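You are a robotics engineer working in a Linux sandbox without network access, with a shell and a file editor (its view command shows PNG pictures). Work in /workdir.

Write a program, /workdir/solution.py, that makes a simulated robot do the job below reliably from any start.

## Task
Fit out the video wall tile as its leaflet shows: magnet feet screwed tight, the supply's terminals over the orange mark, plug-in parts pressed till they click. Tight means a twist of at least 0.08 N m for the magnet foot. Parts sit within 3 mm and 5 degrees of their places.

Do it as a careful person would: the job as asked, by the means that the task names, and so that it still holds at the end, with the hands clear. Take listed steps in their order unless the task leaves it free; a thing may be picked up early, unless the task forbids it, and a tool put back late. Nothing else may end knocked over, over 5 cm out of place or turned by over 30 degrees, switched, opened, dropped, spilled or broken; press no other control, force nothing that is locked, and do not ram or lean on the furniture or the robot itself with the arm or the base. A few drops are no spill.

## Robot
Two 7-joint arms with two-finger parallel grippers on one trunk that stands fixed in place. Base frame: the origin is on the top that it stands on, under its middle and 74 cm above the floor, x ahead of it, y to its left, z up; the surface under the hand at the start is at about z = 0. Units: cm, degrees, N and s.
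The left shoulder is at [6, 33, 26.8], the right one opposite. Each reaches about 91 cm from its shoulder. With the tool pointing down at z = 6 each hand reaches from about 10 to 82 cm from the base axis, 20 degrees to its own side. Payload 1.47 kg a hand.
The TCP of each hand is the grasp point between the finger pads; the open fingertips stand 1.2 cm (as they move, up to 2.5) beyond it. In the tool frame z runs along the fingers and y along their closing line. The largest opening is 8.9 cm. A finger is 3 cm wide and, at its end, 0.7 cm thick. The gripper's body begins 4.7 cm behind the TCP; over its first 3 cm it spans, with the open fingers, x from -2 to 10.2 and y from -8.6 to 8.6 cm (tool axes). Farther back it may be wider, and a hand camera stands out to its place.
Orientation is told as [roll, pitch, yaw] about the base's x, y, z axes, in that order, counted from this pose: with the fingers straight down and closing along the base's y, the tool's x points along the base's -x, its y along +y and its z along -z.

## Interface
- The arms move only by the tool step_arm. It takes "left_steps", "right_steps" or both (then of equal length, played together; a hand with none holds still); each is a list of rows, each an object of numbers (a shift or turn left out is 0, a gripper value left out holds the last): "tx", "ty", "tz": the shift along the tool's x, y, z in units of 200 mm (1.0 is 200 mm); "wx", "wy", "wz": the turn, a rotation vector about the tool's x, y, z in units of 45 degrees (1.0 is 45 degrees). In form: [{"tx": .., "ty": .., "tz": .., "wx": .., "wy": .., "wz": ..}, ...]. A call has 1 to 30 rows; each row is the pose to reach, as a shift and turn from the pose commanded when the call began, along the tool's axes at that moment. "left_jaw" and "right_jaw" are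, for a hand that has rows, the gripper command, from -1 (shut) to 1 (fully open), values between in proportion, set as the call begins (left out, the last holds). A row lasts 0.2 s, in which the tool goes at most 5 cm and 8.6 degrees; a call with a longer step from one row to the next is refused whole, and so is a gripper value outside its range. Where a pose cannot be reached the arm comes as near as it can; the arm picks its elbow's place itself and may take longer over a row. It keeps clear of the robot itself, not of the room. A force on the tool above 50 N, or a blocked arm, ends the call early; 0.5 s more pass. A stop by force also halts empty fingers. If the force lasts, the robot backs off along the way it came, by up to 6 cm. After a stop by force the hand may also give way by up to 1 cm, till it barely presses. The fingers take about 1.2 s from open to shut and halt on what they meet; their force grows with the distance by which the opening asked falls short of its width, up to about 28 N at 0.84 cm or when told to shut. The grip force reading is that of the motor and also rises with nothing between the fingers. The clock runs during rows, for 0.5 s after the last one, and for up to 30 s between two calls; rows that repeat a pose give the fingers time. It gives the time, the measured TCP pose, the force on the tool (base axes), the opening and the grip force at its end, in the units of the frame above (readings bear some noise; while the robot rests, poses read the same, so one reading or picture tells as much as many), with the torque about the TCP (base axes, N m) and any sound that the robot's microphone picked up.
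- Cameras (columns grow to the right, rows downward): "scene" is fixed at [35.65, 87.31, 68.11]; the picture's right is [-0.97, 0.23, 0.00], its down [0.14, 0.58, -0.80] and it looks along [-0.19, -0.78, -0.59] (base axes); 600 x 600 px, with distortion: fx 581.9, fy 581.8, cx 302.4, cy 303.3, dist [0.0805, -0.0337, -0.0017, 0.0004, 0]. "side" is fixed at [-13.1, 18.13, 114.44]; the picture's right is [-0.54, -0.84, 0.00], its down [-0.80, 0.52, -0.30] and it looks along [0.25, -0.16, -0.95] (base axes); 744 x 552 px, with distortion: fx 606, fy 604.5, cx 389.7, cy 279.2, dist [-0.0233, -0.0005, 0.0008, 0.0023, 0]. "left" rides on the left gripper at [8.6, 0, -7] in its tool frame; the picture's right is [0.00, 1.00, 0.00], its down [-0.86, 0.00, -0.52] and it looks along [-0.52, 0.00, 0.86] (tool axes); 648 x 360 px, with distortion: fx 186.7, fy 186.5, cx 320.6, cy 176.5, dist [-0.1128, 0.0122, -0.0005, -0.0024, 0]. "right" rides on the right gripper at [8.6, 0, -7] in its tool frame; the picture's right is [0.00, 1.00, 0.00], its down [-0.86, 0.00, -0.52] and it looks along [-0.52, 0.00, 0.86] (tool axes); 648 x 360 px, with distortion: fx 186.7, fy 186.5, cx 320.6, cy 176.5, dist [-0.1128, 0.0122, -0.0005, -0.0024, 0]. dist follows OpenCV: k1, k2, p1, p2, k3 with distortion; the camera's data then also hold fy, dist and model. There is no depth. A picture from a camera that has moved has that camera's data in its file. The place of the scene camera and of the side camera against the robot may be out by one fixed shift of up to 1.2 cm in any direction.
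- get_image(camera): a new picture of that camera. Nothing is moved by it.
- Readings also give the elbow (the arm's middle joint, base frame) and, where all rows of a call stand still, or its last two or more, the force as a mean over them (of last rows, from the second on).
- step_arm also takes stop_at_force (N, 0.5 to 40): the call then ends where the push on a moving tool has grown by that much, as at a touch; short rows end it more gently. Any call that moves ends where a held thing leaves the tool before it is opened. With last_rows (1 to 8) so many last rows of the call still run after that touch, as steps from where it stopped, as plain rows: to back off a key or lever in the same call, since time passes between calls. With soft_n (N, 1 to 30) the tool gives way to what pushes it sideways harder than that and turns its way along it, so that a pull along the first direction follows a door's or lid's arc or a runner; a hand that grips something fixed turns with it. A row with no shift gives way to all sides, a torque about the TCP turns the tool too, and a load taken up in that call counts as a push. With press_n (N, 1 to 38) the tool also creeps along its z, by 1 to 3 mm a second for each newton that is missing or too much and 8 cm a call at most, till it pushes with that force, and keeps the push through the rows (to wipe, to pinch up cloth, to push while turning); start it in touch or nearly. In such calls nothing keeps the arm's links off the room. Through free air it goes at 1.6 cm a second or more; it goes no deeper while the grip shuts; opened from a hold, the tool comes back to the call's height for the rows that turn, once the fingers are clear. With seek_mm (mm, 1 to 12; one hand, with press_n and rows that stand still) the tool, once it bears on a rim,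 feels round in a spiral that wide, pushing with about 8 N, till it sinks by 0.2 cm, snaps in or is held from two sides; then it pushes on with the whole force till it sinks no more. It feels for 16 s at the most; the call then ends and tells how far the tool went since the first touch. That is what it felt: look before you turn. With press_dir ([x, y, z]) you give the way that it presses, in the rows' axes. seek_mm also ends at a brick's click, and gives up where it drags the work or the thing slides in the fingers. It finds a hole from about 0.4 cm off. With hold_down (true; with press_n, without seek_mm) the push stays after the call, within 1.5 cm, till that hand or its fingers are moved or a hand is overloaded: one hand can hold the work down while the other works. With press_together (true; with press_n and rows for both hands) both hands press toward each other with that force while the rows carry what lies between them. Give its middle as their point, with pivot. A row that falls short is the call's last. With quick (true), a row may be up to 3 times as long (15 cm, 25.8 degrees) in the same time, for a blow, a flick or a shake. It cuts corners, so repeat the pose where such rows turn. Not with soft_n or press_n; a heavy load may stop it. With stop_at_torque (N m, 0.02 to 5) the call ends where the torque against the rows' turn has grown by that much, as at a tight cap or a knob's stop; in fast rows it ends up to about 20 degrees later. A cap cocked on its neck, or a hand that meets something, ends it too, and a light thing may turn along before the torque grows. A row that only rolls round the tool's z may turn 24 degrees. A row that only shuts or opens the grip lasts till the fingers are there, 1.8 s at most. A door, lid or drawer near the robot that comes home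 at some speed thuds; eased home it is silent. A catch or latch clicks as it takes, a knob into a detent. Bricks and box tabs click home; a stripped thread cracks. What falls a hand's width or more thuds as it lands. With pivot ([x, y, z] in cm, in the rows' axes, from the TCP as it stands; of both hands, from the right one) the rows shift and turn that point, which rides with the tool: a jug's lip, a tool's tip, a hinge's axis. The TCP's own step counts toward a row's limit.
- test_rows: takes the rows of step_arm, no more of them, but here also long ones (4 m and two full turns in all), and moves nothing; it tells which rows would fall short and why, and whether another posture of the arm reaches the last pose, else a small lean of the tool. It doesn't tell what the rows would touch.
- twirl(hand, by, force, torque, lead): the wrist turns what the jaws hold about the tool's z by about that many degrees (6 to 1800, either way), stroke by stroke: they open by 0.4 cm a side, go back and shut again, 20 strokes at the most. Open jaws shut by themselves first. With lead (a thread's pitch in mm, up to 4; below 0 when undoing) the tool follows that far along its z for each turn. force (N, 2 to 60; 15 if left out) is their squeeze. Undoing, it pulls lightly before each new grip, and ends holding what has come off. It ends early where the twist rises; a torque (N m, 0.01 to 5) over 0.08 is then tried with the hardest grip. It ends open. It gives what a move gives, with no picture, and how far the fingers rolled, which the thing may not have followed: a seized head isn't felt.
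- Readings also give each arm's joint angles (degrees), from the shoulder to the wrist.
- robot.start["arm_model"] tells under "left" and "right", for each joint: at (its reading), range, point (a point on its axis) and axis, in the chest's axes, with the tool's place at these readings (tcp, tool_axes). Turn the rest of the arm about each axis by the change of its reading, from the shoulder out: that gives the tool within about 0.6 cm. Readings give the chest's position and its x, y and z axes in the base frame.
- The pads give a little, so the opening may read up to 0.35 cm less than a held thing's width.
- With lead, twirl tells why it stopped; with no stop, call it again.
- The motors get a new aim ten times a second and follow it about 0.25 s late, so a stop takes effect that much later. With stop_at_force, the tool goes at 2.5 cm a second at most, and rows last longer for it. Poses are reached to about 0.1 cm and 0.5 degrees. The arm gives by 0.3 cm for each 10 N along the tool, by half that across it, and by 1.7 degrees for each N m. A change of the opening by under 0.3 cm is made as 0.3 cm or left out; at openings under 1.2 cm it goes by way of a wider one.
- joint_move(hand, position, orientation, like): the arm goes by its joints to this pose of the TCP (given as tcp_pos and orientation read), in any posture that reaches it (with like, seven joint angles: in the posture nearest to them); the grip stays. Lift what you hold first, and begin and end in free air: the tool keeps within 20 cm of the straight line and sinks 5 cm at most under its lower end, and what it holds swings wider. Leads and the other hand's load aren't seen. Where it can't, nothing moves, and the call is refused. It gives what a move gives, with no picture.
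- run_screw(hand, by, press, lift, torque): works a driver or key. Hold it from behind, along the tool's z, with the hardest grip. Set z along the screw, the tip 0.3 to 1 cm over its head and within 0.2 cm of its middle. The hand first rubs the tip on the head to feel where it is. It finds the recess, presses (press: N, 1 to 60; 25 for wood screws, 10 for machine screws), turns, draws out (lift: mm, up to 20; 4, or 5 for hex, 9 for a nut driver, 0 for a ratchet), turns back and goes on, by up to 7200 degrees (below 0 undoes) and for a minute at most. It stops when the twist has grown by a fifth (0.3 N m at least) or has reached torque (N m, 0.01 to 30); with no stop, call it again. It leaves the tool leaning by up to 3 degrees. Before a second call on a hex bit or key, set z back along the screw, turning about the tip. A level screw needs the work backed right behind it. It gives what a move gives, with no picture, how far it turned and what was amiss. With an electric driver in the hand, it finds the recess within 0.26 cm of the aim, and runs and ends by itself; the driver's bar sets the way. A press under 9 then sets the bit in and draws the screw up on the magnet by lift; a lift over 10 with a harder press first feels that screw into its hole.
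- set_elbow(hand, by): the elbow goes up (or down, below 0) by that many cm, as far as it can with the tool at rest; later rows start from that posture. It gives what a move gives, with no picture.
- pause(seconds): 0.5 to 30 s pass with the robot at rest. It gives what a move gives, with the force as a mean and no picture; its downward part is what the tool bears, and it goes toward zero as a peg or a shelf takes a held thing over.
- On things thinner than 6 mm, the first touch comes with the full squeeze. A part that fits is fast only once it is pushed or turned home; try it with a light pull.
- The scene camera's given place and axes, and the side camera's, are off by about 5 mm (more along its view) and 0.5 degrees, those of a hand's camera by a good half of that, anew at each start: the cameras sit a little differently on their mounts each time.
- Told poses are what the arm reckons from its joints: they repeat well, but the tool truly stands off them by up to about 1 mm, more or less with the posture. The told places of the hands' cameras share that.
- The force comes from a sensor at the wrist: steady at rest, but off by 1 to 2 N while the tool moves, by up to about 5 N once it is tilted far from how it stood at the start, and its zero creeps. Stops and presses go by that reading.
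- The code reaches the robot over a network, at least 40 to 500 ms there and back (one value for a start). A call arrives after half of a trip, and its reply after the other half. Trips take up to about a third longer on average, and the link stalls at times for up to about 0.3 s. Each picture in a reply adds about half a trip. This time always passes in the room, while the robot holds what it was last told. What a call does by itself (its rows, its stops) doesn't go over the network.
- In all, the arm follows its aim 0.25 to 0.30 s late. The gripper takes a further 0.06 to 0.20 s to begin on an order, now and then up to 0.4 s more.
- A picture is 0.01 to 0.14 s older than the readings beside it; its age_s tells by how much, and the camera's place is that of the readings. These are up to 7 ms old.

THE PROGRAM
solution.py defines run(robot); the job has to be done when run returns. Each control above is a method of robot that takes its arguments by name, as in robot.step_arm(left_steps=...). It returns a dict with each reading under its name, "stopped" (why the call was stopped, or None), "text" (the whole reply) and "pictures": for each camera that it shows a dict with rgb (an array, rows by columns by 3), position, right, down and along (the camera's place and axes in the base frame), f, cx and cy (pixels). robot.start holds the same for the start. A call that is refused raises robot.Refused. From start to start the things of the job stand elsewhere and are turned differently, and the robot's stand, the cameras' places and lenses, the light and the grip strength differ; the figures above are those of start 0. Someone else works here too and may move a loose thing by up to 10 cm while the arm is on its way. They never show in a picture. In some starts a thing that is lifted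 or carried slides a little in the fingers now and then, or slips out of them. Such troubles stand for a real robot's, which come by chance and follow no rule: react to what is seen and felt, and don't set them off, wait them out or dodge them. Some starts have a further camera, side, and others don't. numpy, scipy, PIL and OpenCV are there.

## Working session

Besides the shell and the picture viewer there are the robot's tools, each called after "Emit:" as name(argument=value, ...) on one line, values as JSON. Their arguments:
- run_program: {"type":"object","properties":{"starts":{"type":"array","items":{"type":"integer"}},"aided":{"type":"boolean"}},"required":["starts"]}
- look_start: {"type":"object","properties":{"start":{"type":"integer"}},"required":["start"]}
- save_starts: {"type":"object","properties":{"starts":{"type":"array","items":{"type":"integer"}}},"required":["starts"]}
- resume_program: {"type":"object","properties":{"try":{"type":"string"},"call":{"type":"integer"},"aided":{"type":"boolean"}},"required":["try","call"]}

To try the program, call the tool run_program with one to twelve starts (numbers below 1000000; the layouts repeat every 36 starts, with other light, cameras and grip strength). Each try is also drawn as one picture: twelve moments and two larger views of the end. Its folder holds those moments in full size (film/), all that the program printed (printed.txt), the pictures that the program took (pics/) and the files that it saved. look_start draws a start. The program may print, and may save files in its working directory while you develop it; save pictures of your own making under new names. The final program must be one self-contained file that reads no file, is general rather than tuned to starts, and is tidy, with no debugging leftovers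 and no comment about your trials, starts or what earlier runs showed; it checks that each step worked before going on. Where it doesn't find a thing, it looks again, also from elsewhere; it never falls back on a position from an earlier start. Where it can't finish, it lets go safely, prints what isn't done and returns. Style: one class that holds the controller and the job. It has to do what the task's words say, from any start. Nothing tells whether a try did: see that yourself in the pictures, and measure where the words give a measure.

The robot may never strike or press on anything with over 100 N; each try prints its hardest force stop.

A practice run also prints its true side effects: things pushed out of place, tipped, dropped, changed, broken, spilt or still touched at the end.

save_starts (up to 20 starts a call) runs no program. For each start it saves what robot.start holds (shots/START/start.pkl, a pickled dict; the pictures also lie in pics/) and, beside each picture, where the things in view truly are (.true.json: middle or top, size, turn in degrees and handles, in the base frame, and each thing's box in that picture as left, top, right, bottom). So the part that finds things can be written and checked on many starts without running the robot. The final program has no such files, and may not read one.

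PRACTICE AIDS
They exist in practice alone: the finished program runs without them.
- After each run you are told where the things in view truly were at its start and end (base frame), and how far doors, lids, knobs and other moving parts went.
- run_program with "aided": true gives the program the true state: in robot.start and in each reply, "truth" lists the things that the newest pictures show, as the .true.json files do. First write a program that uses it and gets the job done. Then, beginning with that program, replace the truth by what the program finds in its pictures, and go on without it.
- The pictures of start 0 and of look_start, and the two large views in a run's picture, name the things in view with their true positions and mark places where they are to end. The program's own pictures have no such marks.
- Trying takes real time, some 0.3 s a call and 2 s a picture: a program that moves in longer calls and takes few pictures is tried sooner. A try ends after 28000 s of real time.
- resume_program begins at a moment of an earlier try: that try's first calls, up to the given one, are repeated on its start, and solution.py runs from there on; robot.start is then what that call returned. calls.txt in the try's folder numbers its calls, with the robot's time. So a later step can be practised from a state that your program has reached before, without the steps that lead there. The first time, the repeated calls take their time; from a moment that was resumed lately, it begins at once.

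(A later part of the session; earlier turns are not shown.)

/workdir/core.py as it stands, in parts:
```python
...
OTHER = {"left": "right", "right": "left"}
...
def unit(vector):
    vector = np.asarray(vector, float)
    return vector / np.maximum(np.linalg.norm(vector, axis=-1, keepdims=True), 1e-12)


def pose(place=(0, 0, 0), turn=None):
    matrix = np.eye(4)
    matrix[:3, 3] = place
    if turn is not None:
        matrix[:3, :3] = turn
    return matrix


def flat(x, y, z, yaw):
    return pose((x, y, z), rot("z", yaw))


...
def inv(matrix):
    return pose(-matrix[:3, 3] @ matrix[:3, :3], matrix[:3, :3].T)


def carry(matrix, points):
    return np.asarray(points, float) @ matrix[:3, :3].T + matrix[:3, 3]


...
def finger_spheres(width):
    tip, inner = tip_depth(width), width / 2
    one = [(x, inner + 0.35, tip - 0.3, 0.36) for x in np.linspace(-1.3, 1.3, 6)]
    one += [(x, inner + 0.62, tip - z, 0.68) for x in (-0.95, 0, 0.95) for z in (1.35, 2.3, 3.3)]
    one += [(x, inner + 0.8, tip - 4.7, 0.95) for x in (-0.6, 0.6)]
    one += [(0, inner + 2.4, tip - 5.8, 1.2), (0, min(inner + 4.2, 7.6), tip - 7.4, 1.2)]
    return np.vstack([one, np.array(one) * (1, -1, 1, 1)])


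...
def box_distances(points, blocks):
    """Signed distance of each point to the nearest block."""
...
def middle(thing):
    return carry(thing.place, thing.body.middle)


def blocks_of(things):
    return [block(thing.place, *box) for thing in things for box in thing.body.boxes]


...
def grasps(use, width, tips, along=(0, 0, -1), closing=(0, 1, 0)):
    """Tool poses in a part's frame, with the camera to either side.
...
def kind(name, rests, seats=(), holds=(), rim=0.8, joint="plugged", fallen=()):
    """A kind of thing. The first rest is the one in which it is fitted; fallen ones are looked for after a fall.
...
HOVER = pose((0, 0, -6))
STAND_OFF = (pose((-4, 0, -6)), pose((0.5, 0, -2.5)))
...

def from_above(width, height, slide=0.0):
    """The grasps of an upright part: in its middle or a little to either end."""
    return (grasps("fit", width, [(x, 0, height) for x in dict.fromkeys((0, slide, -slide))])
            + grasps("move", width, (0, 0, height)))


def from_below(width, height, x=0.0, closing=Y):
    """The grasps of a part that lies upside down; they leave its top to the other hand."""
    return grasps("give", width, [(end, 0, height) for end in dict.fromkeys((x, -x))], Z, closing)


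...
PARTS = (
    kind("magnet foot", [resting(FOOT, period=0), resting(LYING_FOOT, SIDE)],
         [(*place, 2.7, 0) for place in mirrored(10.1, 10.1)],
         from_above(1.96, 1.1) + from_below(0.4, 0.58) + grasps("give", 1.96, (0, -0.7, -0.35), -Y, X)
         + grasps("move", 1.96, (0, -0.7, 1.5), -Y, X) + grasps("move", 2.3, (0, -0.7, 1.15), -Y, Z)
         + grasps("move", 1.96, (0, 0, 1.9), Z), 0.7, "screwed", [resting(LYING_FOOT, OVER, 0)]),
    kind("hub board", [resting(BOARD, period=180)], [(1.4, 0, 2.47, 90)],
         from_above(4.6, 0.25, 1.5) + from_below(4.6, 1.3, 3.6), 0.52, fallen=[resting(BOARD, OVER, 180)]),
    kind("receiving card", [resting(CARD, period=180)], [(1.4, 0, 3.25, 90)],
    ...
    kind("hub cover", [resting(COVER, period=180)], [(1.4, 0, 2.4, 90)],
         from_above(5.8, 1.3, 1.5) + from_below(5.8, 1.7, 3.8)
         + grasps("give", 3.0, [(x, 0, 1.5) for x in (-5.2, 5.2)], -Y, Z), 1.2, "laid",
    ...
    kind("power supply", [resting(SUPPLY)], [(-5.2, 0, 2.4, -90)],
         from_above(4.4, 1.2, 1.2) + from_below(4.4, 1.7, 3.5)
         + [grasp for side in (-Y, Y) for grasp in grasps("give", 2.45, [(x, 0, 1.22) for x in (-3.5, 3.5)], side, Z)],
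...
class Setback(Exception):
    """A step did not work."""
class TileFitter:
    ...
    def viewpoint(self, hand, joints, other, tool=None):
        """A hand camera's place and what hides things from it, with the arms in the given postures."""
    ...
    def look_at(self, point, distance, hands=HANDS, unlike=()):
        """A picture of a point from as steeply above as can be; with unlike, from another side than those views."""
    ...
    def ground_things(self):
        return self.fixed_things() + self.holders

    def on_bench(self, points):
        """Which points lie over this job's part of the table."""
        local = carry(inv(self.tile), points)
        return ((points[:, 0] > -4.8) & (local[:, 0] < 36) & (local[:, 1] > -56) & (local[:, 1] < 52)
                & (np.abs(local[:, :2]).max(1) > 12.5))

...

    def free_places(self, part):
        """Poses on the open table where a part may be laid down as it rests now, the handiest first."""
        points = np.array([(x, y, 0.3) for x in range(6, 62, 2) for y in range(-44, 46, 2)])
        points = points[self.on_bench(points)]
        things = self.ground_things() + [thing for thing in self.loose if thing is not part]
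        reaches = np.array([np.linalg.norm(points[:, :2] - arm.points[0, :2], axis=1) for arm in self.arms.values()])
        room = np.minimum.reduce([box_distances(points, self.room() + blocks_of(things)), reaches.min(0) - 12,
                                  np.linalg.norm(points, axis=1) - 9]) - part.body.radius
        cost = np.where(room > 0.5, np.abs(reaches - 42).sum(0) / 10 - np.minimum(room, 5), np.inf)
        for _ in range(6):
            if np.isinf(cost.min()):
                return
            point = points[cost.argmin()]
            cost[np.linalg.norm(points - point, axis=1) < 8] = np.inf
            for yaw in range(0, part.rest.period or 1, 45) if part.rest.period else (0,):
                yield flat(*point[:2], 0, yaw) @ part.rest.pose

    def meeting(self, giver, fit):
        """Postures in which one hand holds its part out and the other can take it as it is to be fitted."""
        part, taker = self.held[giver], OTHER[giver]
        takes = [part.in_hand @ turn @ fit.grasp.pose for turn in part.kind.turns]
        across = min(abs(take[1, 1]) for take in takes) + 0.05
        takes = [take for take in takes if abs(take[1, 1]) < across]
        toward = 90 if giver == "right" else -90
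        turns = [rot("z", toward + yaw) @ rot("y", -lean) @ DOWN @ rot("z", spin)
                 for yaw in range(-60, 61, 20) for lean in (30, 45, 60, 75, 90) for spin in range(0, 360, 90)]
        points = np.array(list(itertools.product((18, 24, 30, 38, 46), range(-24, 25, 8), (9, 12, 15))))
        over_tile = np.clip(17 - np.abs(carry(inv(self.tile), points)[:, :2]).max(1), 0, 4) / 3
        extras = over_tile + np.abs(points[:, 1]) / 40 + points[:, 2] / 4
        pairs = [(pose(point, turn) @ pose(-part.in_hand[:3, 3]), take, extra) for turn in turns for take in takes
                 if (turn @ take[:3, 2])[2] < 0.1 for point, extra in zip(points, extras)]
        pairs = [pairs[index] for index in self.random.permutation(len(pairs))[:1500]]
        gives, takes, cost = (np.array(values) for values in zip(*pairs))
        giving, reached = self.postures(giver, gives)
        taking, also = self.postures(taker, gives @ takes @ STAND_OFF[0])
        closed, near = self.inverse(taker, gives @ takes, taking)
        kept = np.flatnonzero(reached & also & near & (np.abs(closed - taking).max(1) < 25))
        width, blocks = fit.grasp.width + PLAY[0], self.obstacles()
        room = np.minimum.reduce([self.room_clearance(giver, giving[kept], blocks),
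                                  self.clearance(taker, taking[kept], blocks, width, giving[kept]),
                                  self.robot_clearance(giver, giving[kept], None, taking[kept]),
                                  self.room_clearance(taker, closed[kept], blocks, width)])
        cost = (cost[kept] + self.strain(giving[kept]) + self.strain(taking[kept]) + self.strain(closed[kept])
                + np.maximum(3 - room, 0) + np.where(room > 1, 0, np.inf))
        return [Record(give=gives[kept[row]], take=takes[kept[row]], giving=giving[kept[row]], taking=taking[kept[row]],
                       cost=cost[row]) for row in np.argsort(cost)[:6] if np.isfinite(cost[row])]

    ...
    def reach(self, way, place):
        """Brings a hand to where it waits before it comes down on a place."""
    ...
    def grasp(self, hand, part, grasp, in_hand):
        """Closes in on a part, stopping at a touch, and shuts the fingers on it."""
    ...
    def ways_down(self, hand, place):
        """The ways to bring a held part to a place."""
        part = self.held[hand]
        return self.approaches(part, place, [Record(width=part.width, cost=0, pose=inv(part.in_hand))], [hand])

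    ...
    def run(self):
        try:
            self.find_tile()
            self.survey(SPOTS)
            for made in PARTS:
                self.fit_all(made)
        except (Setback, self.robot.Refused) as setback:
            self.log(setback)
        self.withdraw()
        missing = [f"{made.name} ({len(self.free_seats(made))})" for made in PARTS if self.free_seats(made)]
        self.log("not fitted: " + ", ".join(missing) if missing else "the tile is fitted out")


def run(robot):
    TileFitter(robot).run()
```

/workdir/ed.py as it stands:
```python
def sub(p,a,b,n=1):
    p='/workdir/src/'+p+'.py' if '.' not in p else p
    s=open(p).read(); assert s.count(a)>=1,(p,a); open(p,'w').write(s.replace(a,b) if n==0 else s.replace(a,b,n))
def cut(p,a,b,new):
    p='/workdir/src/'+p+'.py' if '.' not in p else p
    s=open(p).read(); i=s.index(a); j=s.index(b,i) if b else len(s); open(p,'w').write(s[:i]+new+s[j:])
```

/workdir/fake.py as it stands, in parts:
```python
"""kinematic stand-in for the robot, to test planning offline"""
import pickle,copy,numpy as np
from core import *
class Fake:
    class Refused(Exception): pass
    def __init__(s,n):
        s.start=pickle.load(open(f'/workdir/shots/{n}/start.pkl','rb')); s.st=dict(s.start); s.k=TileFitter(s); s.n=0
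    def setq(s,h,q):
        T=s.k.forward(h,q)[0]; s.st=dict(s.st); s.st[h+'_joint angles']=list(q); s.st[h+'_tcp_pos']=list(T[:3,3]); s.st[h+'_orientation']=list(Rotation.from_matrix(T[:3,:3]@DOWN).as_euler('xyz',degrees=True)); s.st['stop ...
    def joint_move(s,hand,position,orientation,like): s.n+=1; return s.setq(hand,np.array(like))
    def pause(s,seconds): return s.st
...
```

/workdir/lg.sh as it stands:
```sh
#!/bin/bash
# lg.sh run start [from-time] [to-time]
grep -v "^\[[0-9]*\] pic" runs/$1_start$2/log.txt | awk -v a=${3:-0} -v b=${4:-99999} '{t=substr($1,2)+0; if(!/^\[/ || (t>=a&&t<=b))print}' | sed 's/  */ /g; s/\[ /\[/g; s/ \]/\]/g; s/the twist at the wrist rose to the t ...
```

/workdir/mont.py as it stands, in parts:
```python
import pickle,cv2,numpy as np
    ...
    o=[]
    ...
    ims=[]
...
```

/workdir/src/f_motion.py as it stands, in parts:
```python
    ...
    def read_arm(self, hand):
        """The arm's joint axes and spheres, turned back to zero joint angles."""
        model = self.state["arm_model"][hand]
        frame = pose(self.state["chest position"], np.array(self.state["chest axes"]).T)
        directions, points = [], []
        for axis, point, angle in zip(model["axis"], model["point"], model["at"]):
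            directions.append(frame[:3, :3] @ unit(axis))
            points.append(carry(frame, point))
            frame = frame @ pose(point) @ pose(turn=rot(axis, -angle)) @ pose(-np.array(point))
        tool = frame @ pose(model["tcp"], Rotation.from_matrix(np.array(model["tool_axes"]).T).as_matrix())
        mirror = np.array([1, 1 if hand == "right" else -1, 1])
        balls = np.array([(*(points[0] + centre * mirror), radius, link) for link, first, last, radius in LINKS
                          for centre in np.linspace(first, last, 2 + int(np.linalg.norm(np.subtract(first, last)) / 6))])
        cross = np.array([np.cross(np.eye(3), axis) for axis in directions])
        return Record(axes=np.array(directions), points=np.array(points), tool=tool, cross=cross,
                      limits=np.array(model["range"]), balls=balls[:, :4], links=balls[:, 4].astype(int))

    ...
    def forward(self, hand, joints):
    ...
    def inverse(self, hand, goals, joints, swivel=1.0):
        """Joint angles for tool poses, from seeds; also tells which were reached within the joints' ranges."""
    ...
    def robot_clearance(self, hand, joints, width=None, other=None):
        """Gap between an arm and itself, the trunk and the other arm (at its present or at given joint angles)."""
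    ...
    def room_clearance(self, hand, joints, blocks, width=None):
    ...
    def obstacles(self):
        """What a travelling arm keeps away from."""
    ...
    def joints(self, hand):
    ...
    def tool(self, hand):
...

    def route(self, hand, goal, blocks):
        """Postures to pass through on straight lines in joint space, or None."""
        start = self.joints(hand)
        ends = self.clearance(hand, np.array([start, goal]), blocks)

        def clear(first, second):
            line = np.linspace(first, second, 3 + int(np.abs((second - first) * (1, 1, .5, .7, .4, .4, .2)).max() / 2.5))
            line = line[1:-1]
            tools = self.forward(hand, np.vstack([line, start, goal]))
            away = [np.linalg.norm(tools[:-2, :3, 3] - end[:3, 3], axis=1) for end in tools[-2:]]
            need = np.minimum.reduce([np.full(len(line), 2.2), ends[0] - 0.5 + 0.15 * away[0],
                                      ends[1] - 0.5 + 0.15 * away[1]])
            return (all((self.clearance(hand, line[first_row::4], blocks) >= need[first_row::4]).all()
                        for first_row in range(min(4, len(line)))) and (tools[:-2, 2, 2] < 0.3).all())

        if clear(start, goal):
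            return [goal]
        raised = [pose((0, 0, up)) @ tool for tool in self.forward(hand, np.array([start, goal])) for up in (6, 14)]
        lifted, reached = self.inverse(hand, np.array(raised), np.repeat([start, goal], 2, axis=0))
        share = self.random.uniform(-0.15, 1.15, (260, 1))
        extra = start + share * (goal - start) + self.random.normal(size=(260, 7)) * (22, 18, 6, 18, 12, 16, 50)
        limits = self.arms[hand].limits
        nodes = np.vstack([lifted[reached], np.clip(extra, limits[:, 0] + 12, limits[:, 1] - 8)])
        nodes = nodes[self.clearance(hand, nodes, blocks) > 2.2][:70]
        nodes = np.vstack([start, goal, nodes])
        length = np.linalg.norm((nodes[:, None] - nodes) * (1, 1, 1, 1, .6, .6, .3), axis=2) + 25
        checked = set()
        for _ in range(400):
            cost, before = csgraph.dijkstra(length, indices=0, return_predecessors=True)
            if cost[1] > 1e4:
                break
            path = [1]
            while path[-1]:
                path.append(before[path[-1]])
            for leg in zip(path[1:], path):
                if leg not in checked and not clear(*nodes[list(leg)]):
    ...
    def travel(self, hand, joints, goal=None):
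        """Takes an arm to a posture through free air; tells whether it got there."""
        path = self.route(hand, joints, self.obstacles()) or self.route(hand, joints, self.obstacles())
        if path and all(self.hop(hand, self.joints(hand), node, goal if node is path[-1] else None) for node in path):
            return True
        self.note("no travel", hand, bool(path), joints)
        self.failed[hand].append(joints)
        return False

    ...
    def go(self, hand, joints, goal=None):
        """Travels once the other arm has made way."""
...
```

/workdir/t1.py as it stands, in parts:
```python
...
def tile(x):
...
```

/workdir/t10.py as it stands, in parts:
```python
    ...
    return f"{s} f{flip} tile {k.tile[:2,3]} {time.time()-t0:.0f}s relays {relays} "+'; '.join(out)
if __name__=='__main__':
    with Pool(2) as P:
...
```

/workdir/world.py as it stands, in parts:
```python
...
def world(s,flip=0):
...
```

Emit:
run_program(starts=[13])

```text
start 13: the program crashed; ended at 20 s after 12 calls; force stops 0; side effects: none; picture: runs/022_start13/film.png
truly, at the start (base frame, cm): power supply middle [30.5, -69.9, 1.5], turned 120.0 degrees; hub cover middle [17.9, -49.6, 1.5], turned 2.0 degrees; magnet foot middle [10.2, -17.0, 1.2], turned -37.0 degrees; magnet foot middle [18.6, -20.2, 1.2], turned -83.0 degrees; magnet foot middle [27.7, -13.2, 1.2], turned -149.0 degrees; magnet foot middle [54.3, -5.5, 1.2], turned -99.0 degrees; locating pin middle [20.7, -37.1, 0.6], turned 128.0 degrees; locating pin middle [9.2, -12.5, 0.7], turned -158.0 degrees; side lock middle [41.4, 10.5, 0.8], turned 88.0 degrees; side lock middle [13.6, 5.8, 0.8], turned -54.0 degrees; power inlet middle [32.5, -48.3, 1.4], turned 106.0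 degrees; power outlet middle [40.5, -50.2, 1.4], turned -68.0 degrees; carrying handle middle [40.3, -12.6, 0.7], turned 176.0 degrees; hub board middle [49.4, -71.2, 0.9], turned -17.0 degrees; receiving card middle [52.0, -58.8, 0.8], turned 12.0 degrees; lock holder middle [43.5, -2.0, 0.7], turned -90.0 degrees
truly, at the end (base frame, cm): power supply middle [30.5, -69.9, 1.5], turned 120.0 degrees; hub cover middle [17.9, -49.6, 1.5], turned 2.0 degrees; magnet foot middle [10.2, -17.0, 1.2], turned -37.0 degrees; magnet foot middle [18.6, -20.2, 1.2], turned -83.0 degrees; magnet foot middle [27.7, -13.2, 1.2], turned -149.0 degrees; magnet foot middle [54.3, -5.5, 1.2], turned -99.0 degrees; locating pin middle [20.7, -37.1, 0.6], turned 128.0 degrees; locating pin middle [9.2, -12.5, 0.7], turned -158.0 degrees; side lock middle [41.4, 10.5, 0.8], turned 88.0 degrees; side lock middle [13.6, 5.8, 0.8], turned -54.0 degrees; power inlet middle [32.5, -48.3, 1.4], turned 106.0 degrees; power outlet middle [40.5, -50.2, 1.4], turned -68.0 degrees; carrying handle middle [40.3, -12.6, 0.7], turned 176.0 degrees; hub board middle [49.4, -71.2, 0.9], turned -17.0 degrees; receiving card middle [52.0, -58.8, 0.8], turned 12.0 degrees; video wall tile middle [36.5, -29.0, 2.2], turned -90.0 degrees
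Traceback (most recent call last):
  File "solution.py", line 1641, in run
    s.goto(h,down(30,-12*sg,14,180))
    ~~~~~~^^^^^^^^^^^^^^^^^^^^^^^^^^
  File "solution.py", line 1627, in goto
    if not r: raise RuntimeError(('travel failed',h,T[:3,3]))
              ^^^^^^^^^^^^^^^^^^^^^^^^^^^^^^^^^^^^^^^^^^^^^^^
RuntimeError: ('travel failed', 'right', array([ 30., -12.,  14.]))
```

```bash
cd /workdir && ./lg.sh 022 13
```

```text
[19] right 21 -17 True [58. -25. -60. 151. 149. -47. -157.] [60. -27. -60. 152. 147. -47. -154.] [9.54] 6.6 True
[20] glide True [0.13 0.25] [69. -26. -71. 153. 142. -43. -149.]
[20] no travel right False [41.19 -22.44 0. 154.49 -0.01 47.95 41.18]
```

```bash
cd /workdir && cat > t17.py <<'E'
from vt import *
from world import *
k=world(13); k.tile=None; h='right'; k.state=k.robot.setq('left',k.homes['left'][0]); q0=np.array([69,-26,-71,153,142,-43,-149.]); k.state=dict(k.robot.setq(h,q0),right_width=3.5)
g=np.array([41.19,-22.44,0,154.49,0,47.95,41.18]); L=np.linspace(q0,g,9); T=k.forward(h,L)
print(T[:,:3,3].round(),T[:,2,2],k.room_clearance(h,L,k.obstacles()),k.robot_clearance(h,L))
for i in range(4): t0=time.time(); print(k.route(h,g,k.obstacles()),time.time()-t0)
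E
python3 t17.py
```

```text
[[ 26. -40.   8.]
 [ 36. -40.  10.]
 [ 44. -37.  14.]
 [ 49. -30.  18.]
 [ 49. -21.  21.]
 [ 46. -13.  22.]
 [ 40.  -9.  20.]
 [ 34.  -8.  17.]
 [ 30. -12.  14.]] [-1.   -0.95 -0.83 -0.72 -0.67 -0.71 -0.83 -0.95 -1.  ] [ 2.65 -2.29 -4.74 -9.55 -8.88 -6.41 -0.47 -3.21  0.3 ] [ 9.1  10.1  10.07 10.04 10.01  9.98  9.95  9.92  9.88]
None 0.7913975715637207
None 0.7717783451080322
None 0.7676606178283691
None 0.7181048393249512
```

```bash
cd /workdir && python3 - <<'E'
from ed import *
sub('a_head','np.linspace(-1.3, 1.3, 6)','np.linspace(-1.2, 1.2, 6)')
sub('c_things','''def from_above(width, height, slide=0.0):
    """The grasps of an upright part: in its middle or a little to either end."""
    return (grasps("fit", width, [(x, 0, height) for x in dict.fromkeys((0, slide, -slide))])
            + grasps("move", width, (0, 0, height)))
''','''def along_length(height, offset):
    return [(x, 0, height) for x in dict.fromkeys((0, offset, -offset))]


def from_above(width, height, slide=0.0, end=0.0):
    """The grasps of an upright part: in its middle or a little to either side, and to move it, at its ends too."""
    return grasps("fit", width, along_length(height, slide)) + grasps("move", width, along_length(height, end))
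''')
sub('c_things','[(end, 0, height) for end in dict.fromkeys((x, -x))]','along_length(height, x)[-2:]')
sub('c_things','from_above(4.6, 0.25, 1.5)','from_above(4.6, 0.25, 1.5, 3.8) + grasps("move", 3.48, along_length(0.95, 4.55)[1:])')
sub('c_things','from_above(5.8, 1.3, 1.5)','from_above(5.8, 1.3, 1.5, 3.8)')
sub('c_things','from_above(4.4, 1.2, 1.2)','from_above(4.4, 1.2, 1.2, 3.5)')
cut('i_plan','    def free_places','    def meeting','''    def free_places(self, part):
        """Poses on the open table where a part may be laid down as it rests now, the handiest first."""
        points = np.array([(x, y, 0.0) for x in range(6, 62, 2) for y in range(-60, 50, 2)])
        turns = [flat(0, 0, 0, yaw) @ part.rest.pose for yaw in range(0, part.rest.period or 1, 45)]
        points = points[self.on_bench(points)]
        outlines = points[:, None, None] + np.array([carry(turn, part.kind.balls[:, :3]) for turn in turns]) * (1, 1, 0)
        things = self.ground_things() + [thing for thing in self.loose if thing is not part]
        reaches = np.array([np.linalg.norm(outlines - arm.points[0] * (1, 1, 0), axis=-1) for arm in self.arms.values()])
        room = np.minimum.reduce([box_distances(outlines + (0, 0, 0.3), self.room() + blocks_of(things)), reaches.min(0) - 10,
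                                  np.linalg.norm(outlines, axis=-1) - 7]).min(-1) - part.kind.balls[0, 3]
        cost = np.where(room > 1, np.abs(reaches.mean(-1) - 42).sum(0) / 10 - np.minimum(room, 5), np.inf)
        for _ in range(8):
            best = cost.min(1).argmin()
            for turn in np.argsort(cost[best]):
                if np.isfinite(cost[best, turn]):
                    yield pose(points[best]) @ turns[turn]
            cost[np.linalg.norm(points - points[best], axis=1) < 8] = np.inf

''')
sub('f_motion','def route(self, hand, goal, blocks):','def route(self, hand, goal, spread):')
sub('f_motion','''        start = self.joints(hand)
        ends =''','''        start, blocks = self.joints(hand), self.obstacles()
        ends =''')
sub('f_motion','''self.random.normal(size=(260, 7)) * (22, 18, 6, 18, 12, 16, 50)''','''self.random.normal(size=(len(share), 7)) * (22, 18, 6, 18, 12, 16, 50) * spread''')
sub('f_motion','(260, 1))','(300 * spread, 1))')
sub('f_motion','[:70]','[:60 * spread]')
sub('f_motion','range(400)','range(400 * spread)')
sub('f_motion','self.route(hand, joints, self.obstacles()) or self.route(hand, joints, self.obstacles())','self.route(hand, joints, 1) or self.route(hand, joints, 2)')
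E
cat > t18.py <<'E'
"""kinematic rehearsal of the whole job on true layouts"""
from vt import *
from world import *
import world as W
from multiprocessing import Pool
class Reh(TileFitter):
    def log(s,*w): 
        if 'fitted' not in w[-1]: s.out.append(' '.join(map(str,w)))
    def note(s,*w):
        if w[0]=='no travel': s.out.append(f'NT {w[1][0]} {s.joints(w[1]).round().astype(int)}>{w[3].round().astype(int)}')
    def see(s,h): return s.viewpoint(h,s.joints(h),s.joints(OTHER[h]))
    def set_jaws(s,h,o): s.robot.st[h+'_width']=o; s.state=s.robot.st
    def can_glide(s,*a): return True
    def glide(s,h,T,*a,**k): s.state=s.robot.setq(h,s.inverse(h,T,[s.joints(h)])[0][0]); return True
    def call(s,name,**a):
        if any(s.held.values()): s.zs.append(a['position'][2])
        s.state=getattr(s.robot,name)(**a); return s.state
    def survey(s,spots,sought=None):
        if sought: raise Setback('lost')
        n=sum(bool(s.look_at(carry(s.tile,(*p,0)),30)) for p in spots)
        if n<len(spots): s.out.append(f'survey {n}')
    def examine(s,t):
        a=s.look_at(middle(t),19) or s.look_at(middle(t),28)
        if not a: t.like-=.3; raise Setback('no view')
        b=s.look_at(middle(t),17,[a.hand],[a]) or s.look_at(middle(t),20,unlike=[a])
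        if not b or np.degrees(np.arccos(unit(a.camera[:3,3]-middle(t))@unit(b.camera[:3,3]-middle(t))))<15: s.out.append(f'poor views {t.kind.name}')
        return t
    def take(s,p,w):
        s.set_jaws(w.hand,p.kind and w.opening); s.reach(w,p.place); s.set_jaws(w.hand,w.grasp.width); s.n+=1
        if w.cost>6: s.out.append(f'{p.kind.name} take {w.cost:.1f}')
        s.held[w.hand]=p; p.in_hand=inv(w.pose); p.width=w.grasp.width; s.loose=[x for x in s.loose if x is not p]
    def let_go(s,h,o): s.held[h]=None; s.set_jaws(h,o); s.glide(h,s.tool(h)@HOVER)
    def put_down(s,h,first=()):
        p=s.held[h]; super().put_down(h,first); p.place=pose((0,0,.5))@p.place; p.tilted=False
    def hand_over(s,g,fit):
        p,t=s.held[g],OTHER[g]; s.set_jaws(t,fit.grasp.width+1.5)
        for o in s.meeting(g,fit):
            if s.go(g,o.giving,o.give) and s.travel(t,o.taking,o.give@o.take@STAND_OFF[0]): break
        else: raise Setback('no meet')
        s.glide(t,o.give@o.take); s.set_jaws(t,fit.grasp.width); s.held[t]=Record(**{**vars(p),'rest':p.kind.rests[0],'body':p.kind.body,'in_hand':inv(o.take)@p.in_hand,'width':fit.grasp.width}); s.held[g]=None; s.glide(g,s.tool(g)@pose((0,0,-9)))
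    def install(s,h,seat):
        p,w=s.held[h],s.ways_down(h,s.tile@seat)
        if not w: raise Setback('cannot be fitted as held')
        if w[0].cost>4.5: s.out.append(f'{p.kind.name} fit {w[0].cost:.1f}')
        s.reach(w[0],s.tile@seat); s.held[h]=None; p.place,p.seat=s.tile@seat,seat; s.fitted.append(p)
    def find_tile(s): pass
def one(a):
    n,flip=a; k=world(n,flip); k.__class__=Reh; k.out=[]; k.zs=[]; k.n=0; t0=time.time(); N=len(k.loose)
    for kd in PARTS: 
        m=sum(p.kind is kd for p in k.loose)
        if m<len(kd.seats): k.fitted+=[Record(body=kd.body,place=k.tile@st,seat=st) for st in kd.seats[m:]]
    k.run()
    from collections import Counter
    return f"{n}/{flip} {time.time()-t0:.0f}s picks {k.n}/{N} hops {k.robot.n} z {np.percentile(k.zs,[50,90,100]).round().astype(int)} "+'; '.join(f'{a}'+(f' x{c}' if c>1 else '') for a,c in Counter(k.out).items() if a!='the tile is fitted out')
if __name__=='__main__':
    with Pool(2) as P:
        for r in P.imap(one,eval(sys.argv[1])): print(r,flush=True)
E
export OMP_NUM_THREADS=1 OPENBLAS_NUM_THREADS=1; timeout 570 python3 t18.py "[(s,s%2) for s in (0,1,3,6,8,9,12,13,15,22,23,25,27,29)]" | sed 's/  */ /g; s/\[ /[/g; s/magnet //g; s/locating //g; s/carrying //g' | cut -c1-420
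```

```text
0/0 26s picks 20/15 hops 258 z [14 39 48] survey 7; NT r [-167 -10 0 102 0 89 0]>[-4 18 0 120 22 99 107]multiprocessing.pool.RemoteTraceback: 
"""
Traceback (most recent call last):
  File "/workdir/core.py", line 1560, in run
    self.fit_all(made)
    ~~~~~~~~~~~~^^^^^^
  File "/workdir/core.py", line 1538, in fit_all
    raise Setback(f"gave up on the {made.name}")
core.Setback: gave up on the locating pin

During handling of the above exception, another exception occurred:

Traceback (most recent call last):
  File "/workdir/t18.py", line 52, in one
    k.run()
    ~~~~~^^
  File "/workdir/core.py", line 1562, in run
    self.log(setback)
    ~~~~~~~~^^^^^^^^^
  File "/workdir/t18.py", line 8, in log
    if 'fitted' not in w[-1]: s.out.append(' '.join(map(str,w)))
       ^^^^^^^^^^^^^^^^^^^^^
TypeError: argument of type 'Setback' is not iterable
"""

The above exception was the direct cause of the following exception:

Traceback (most recent call last):
  File "/workdir/t18.py", line 57, in <module>
    for r in P.imap(one,eval(sys.argv[1])): print(r,flush=True)
             ~~~~~~^^^^^^^^^^^^^^^^^^^^^^^
TypeError: argument of type 'Setback' is not iterable
```

```bash
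cd /workdir && ls && wc -l src/*.py
```

```text
base.py
build.py
caps.py
core.py
crop.py
dev.py
ed.py
exp_common.py
fake.py
job.py
job2.py
kin.py
lay.py
lg.sh
mont.py
ov.py
pics
plotlay.py
rect.py
runs
shots
show.py
solution.py
src
src_bak1
start0
t1.py
t10.py
t11.py
t12.py
t13.py
t14.py
t15.py
t16.py
t17.py
t18.py
t2.py
t3.py
t4.py
t5.py
t6.py
t7.py
t8.py
t9.py
tab.py
tilefit.py
v
vt.py
world.py
  127 src/a_head.py
  296 src/b_vision.py
  171 src/c_things.py
   26 src/e_class.py
  299 src/f_motion.py
   85 src/g_look.py
  138 src/h_find.py
  115 src/i_plan.py
   95 src/j_hand.py
  133 src/k_fit.py
   84 src/l_job.py
 1569 total
```

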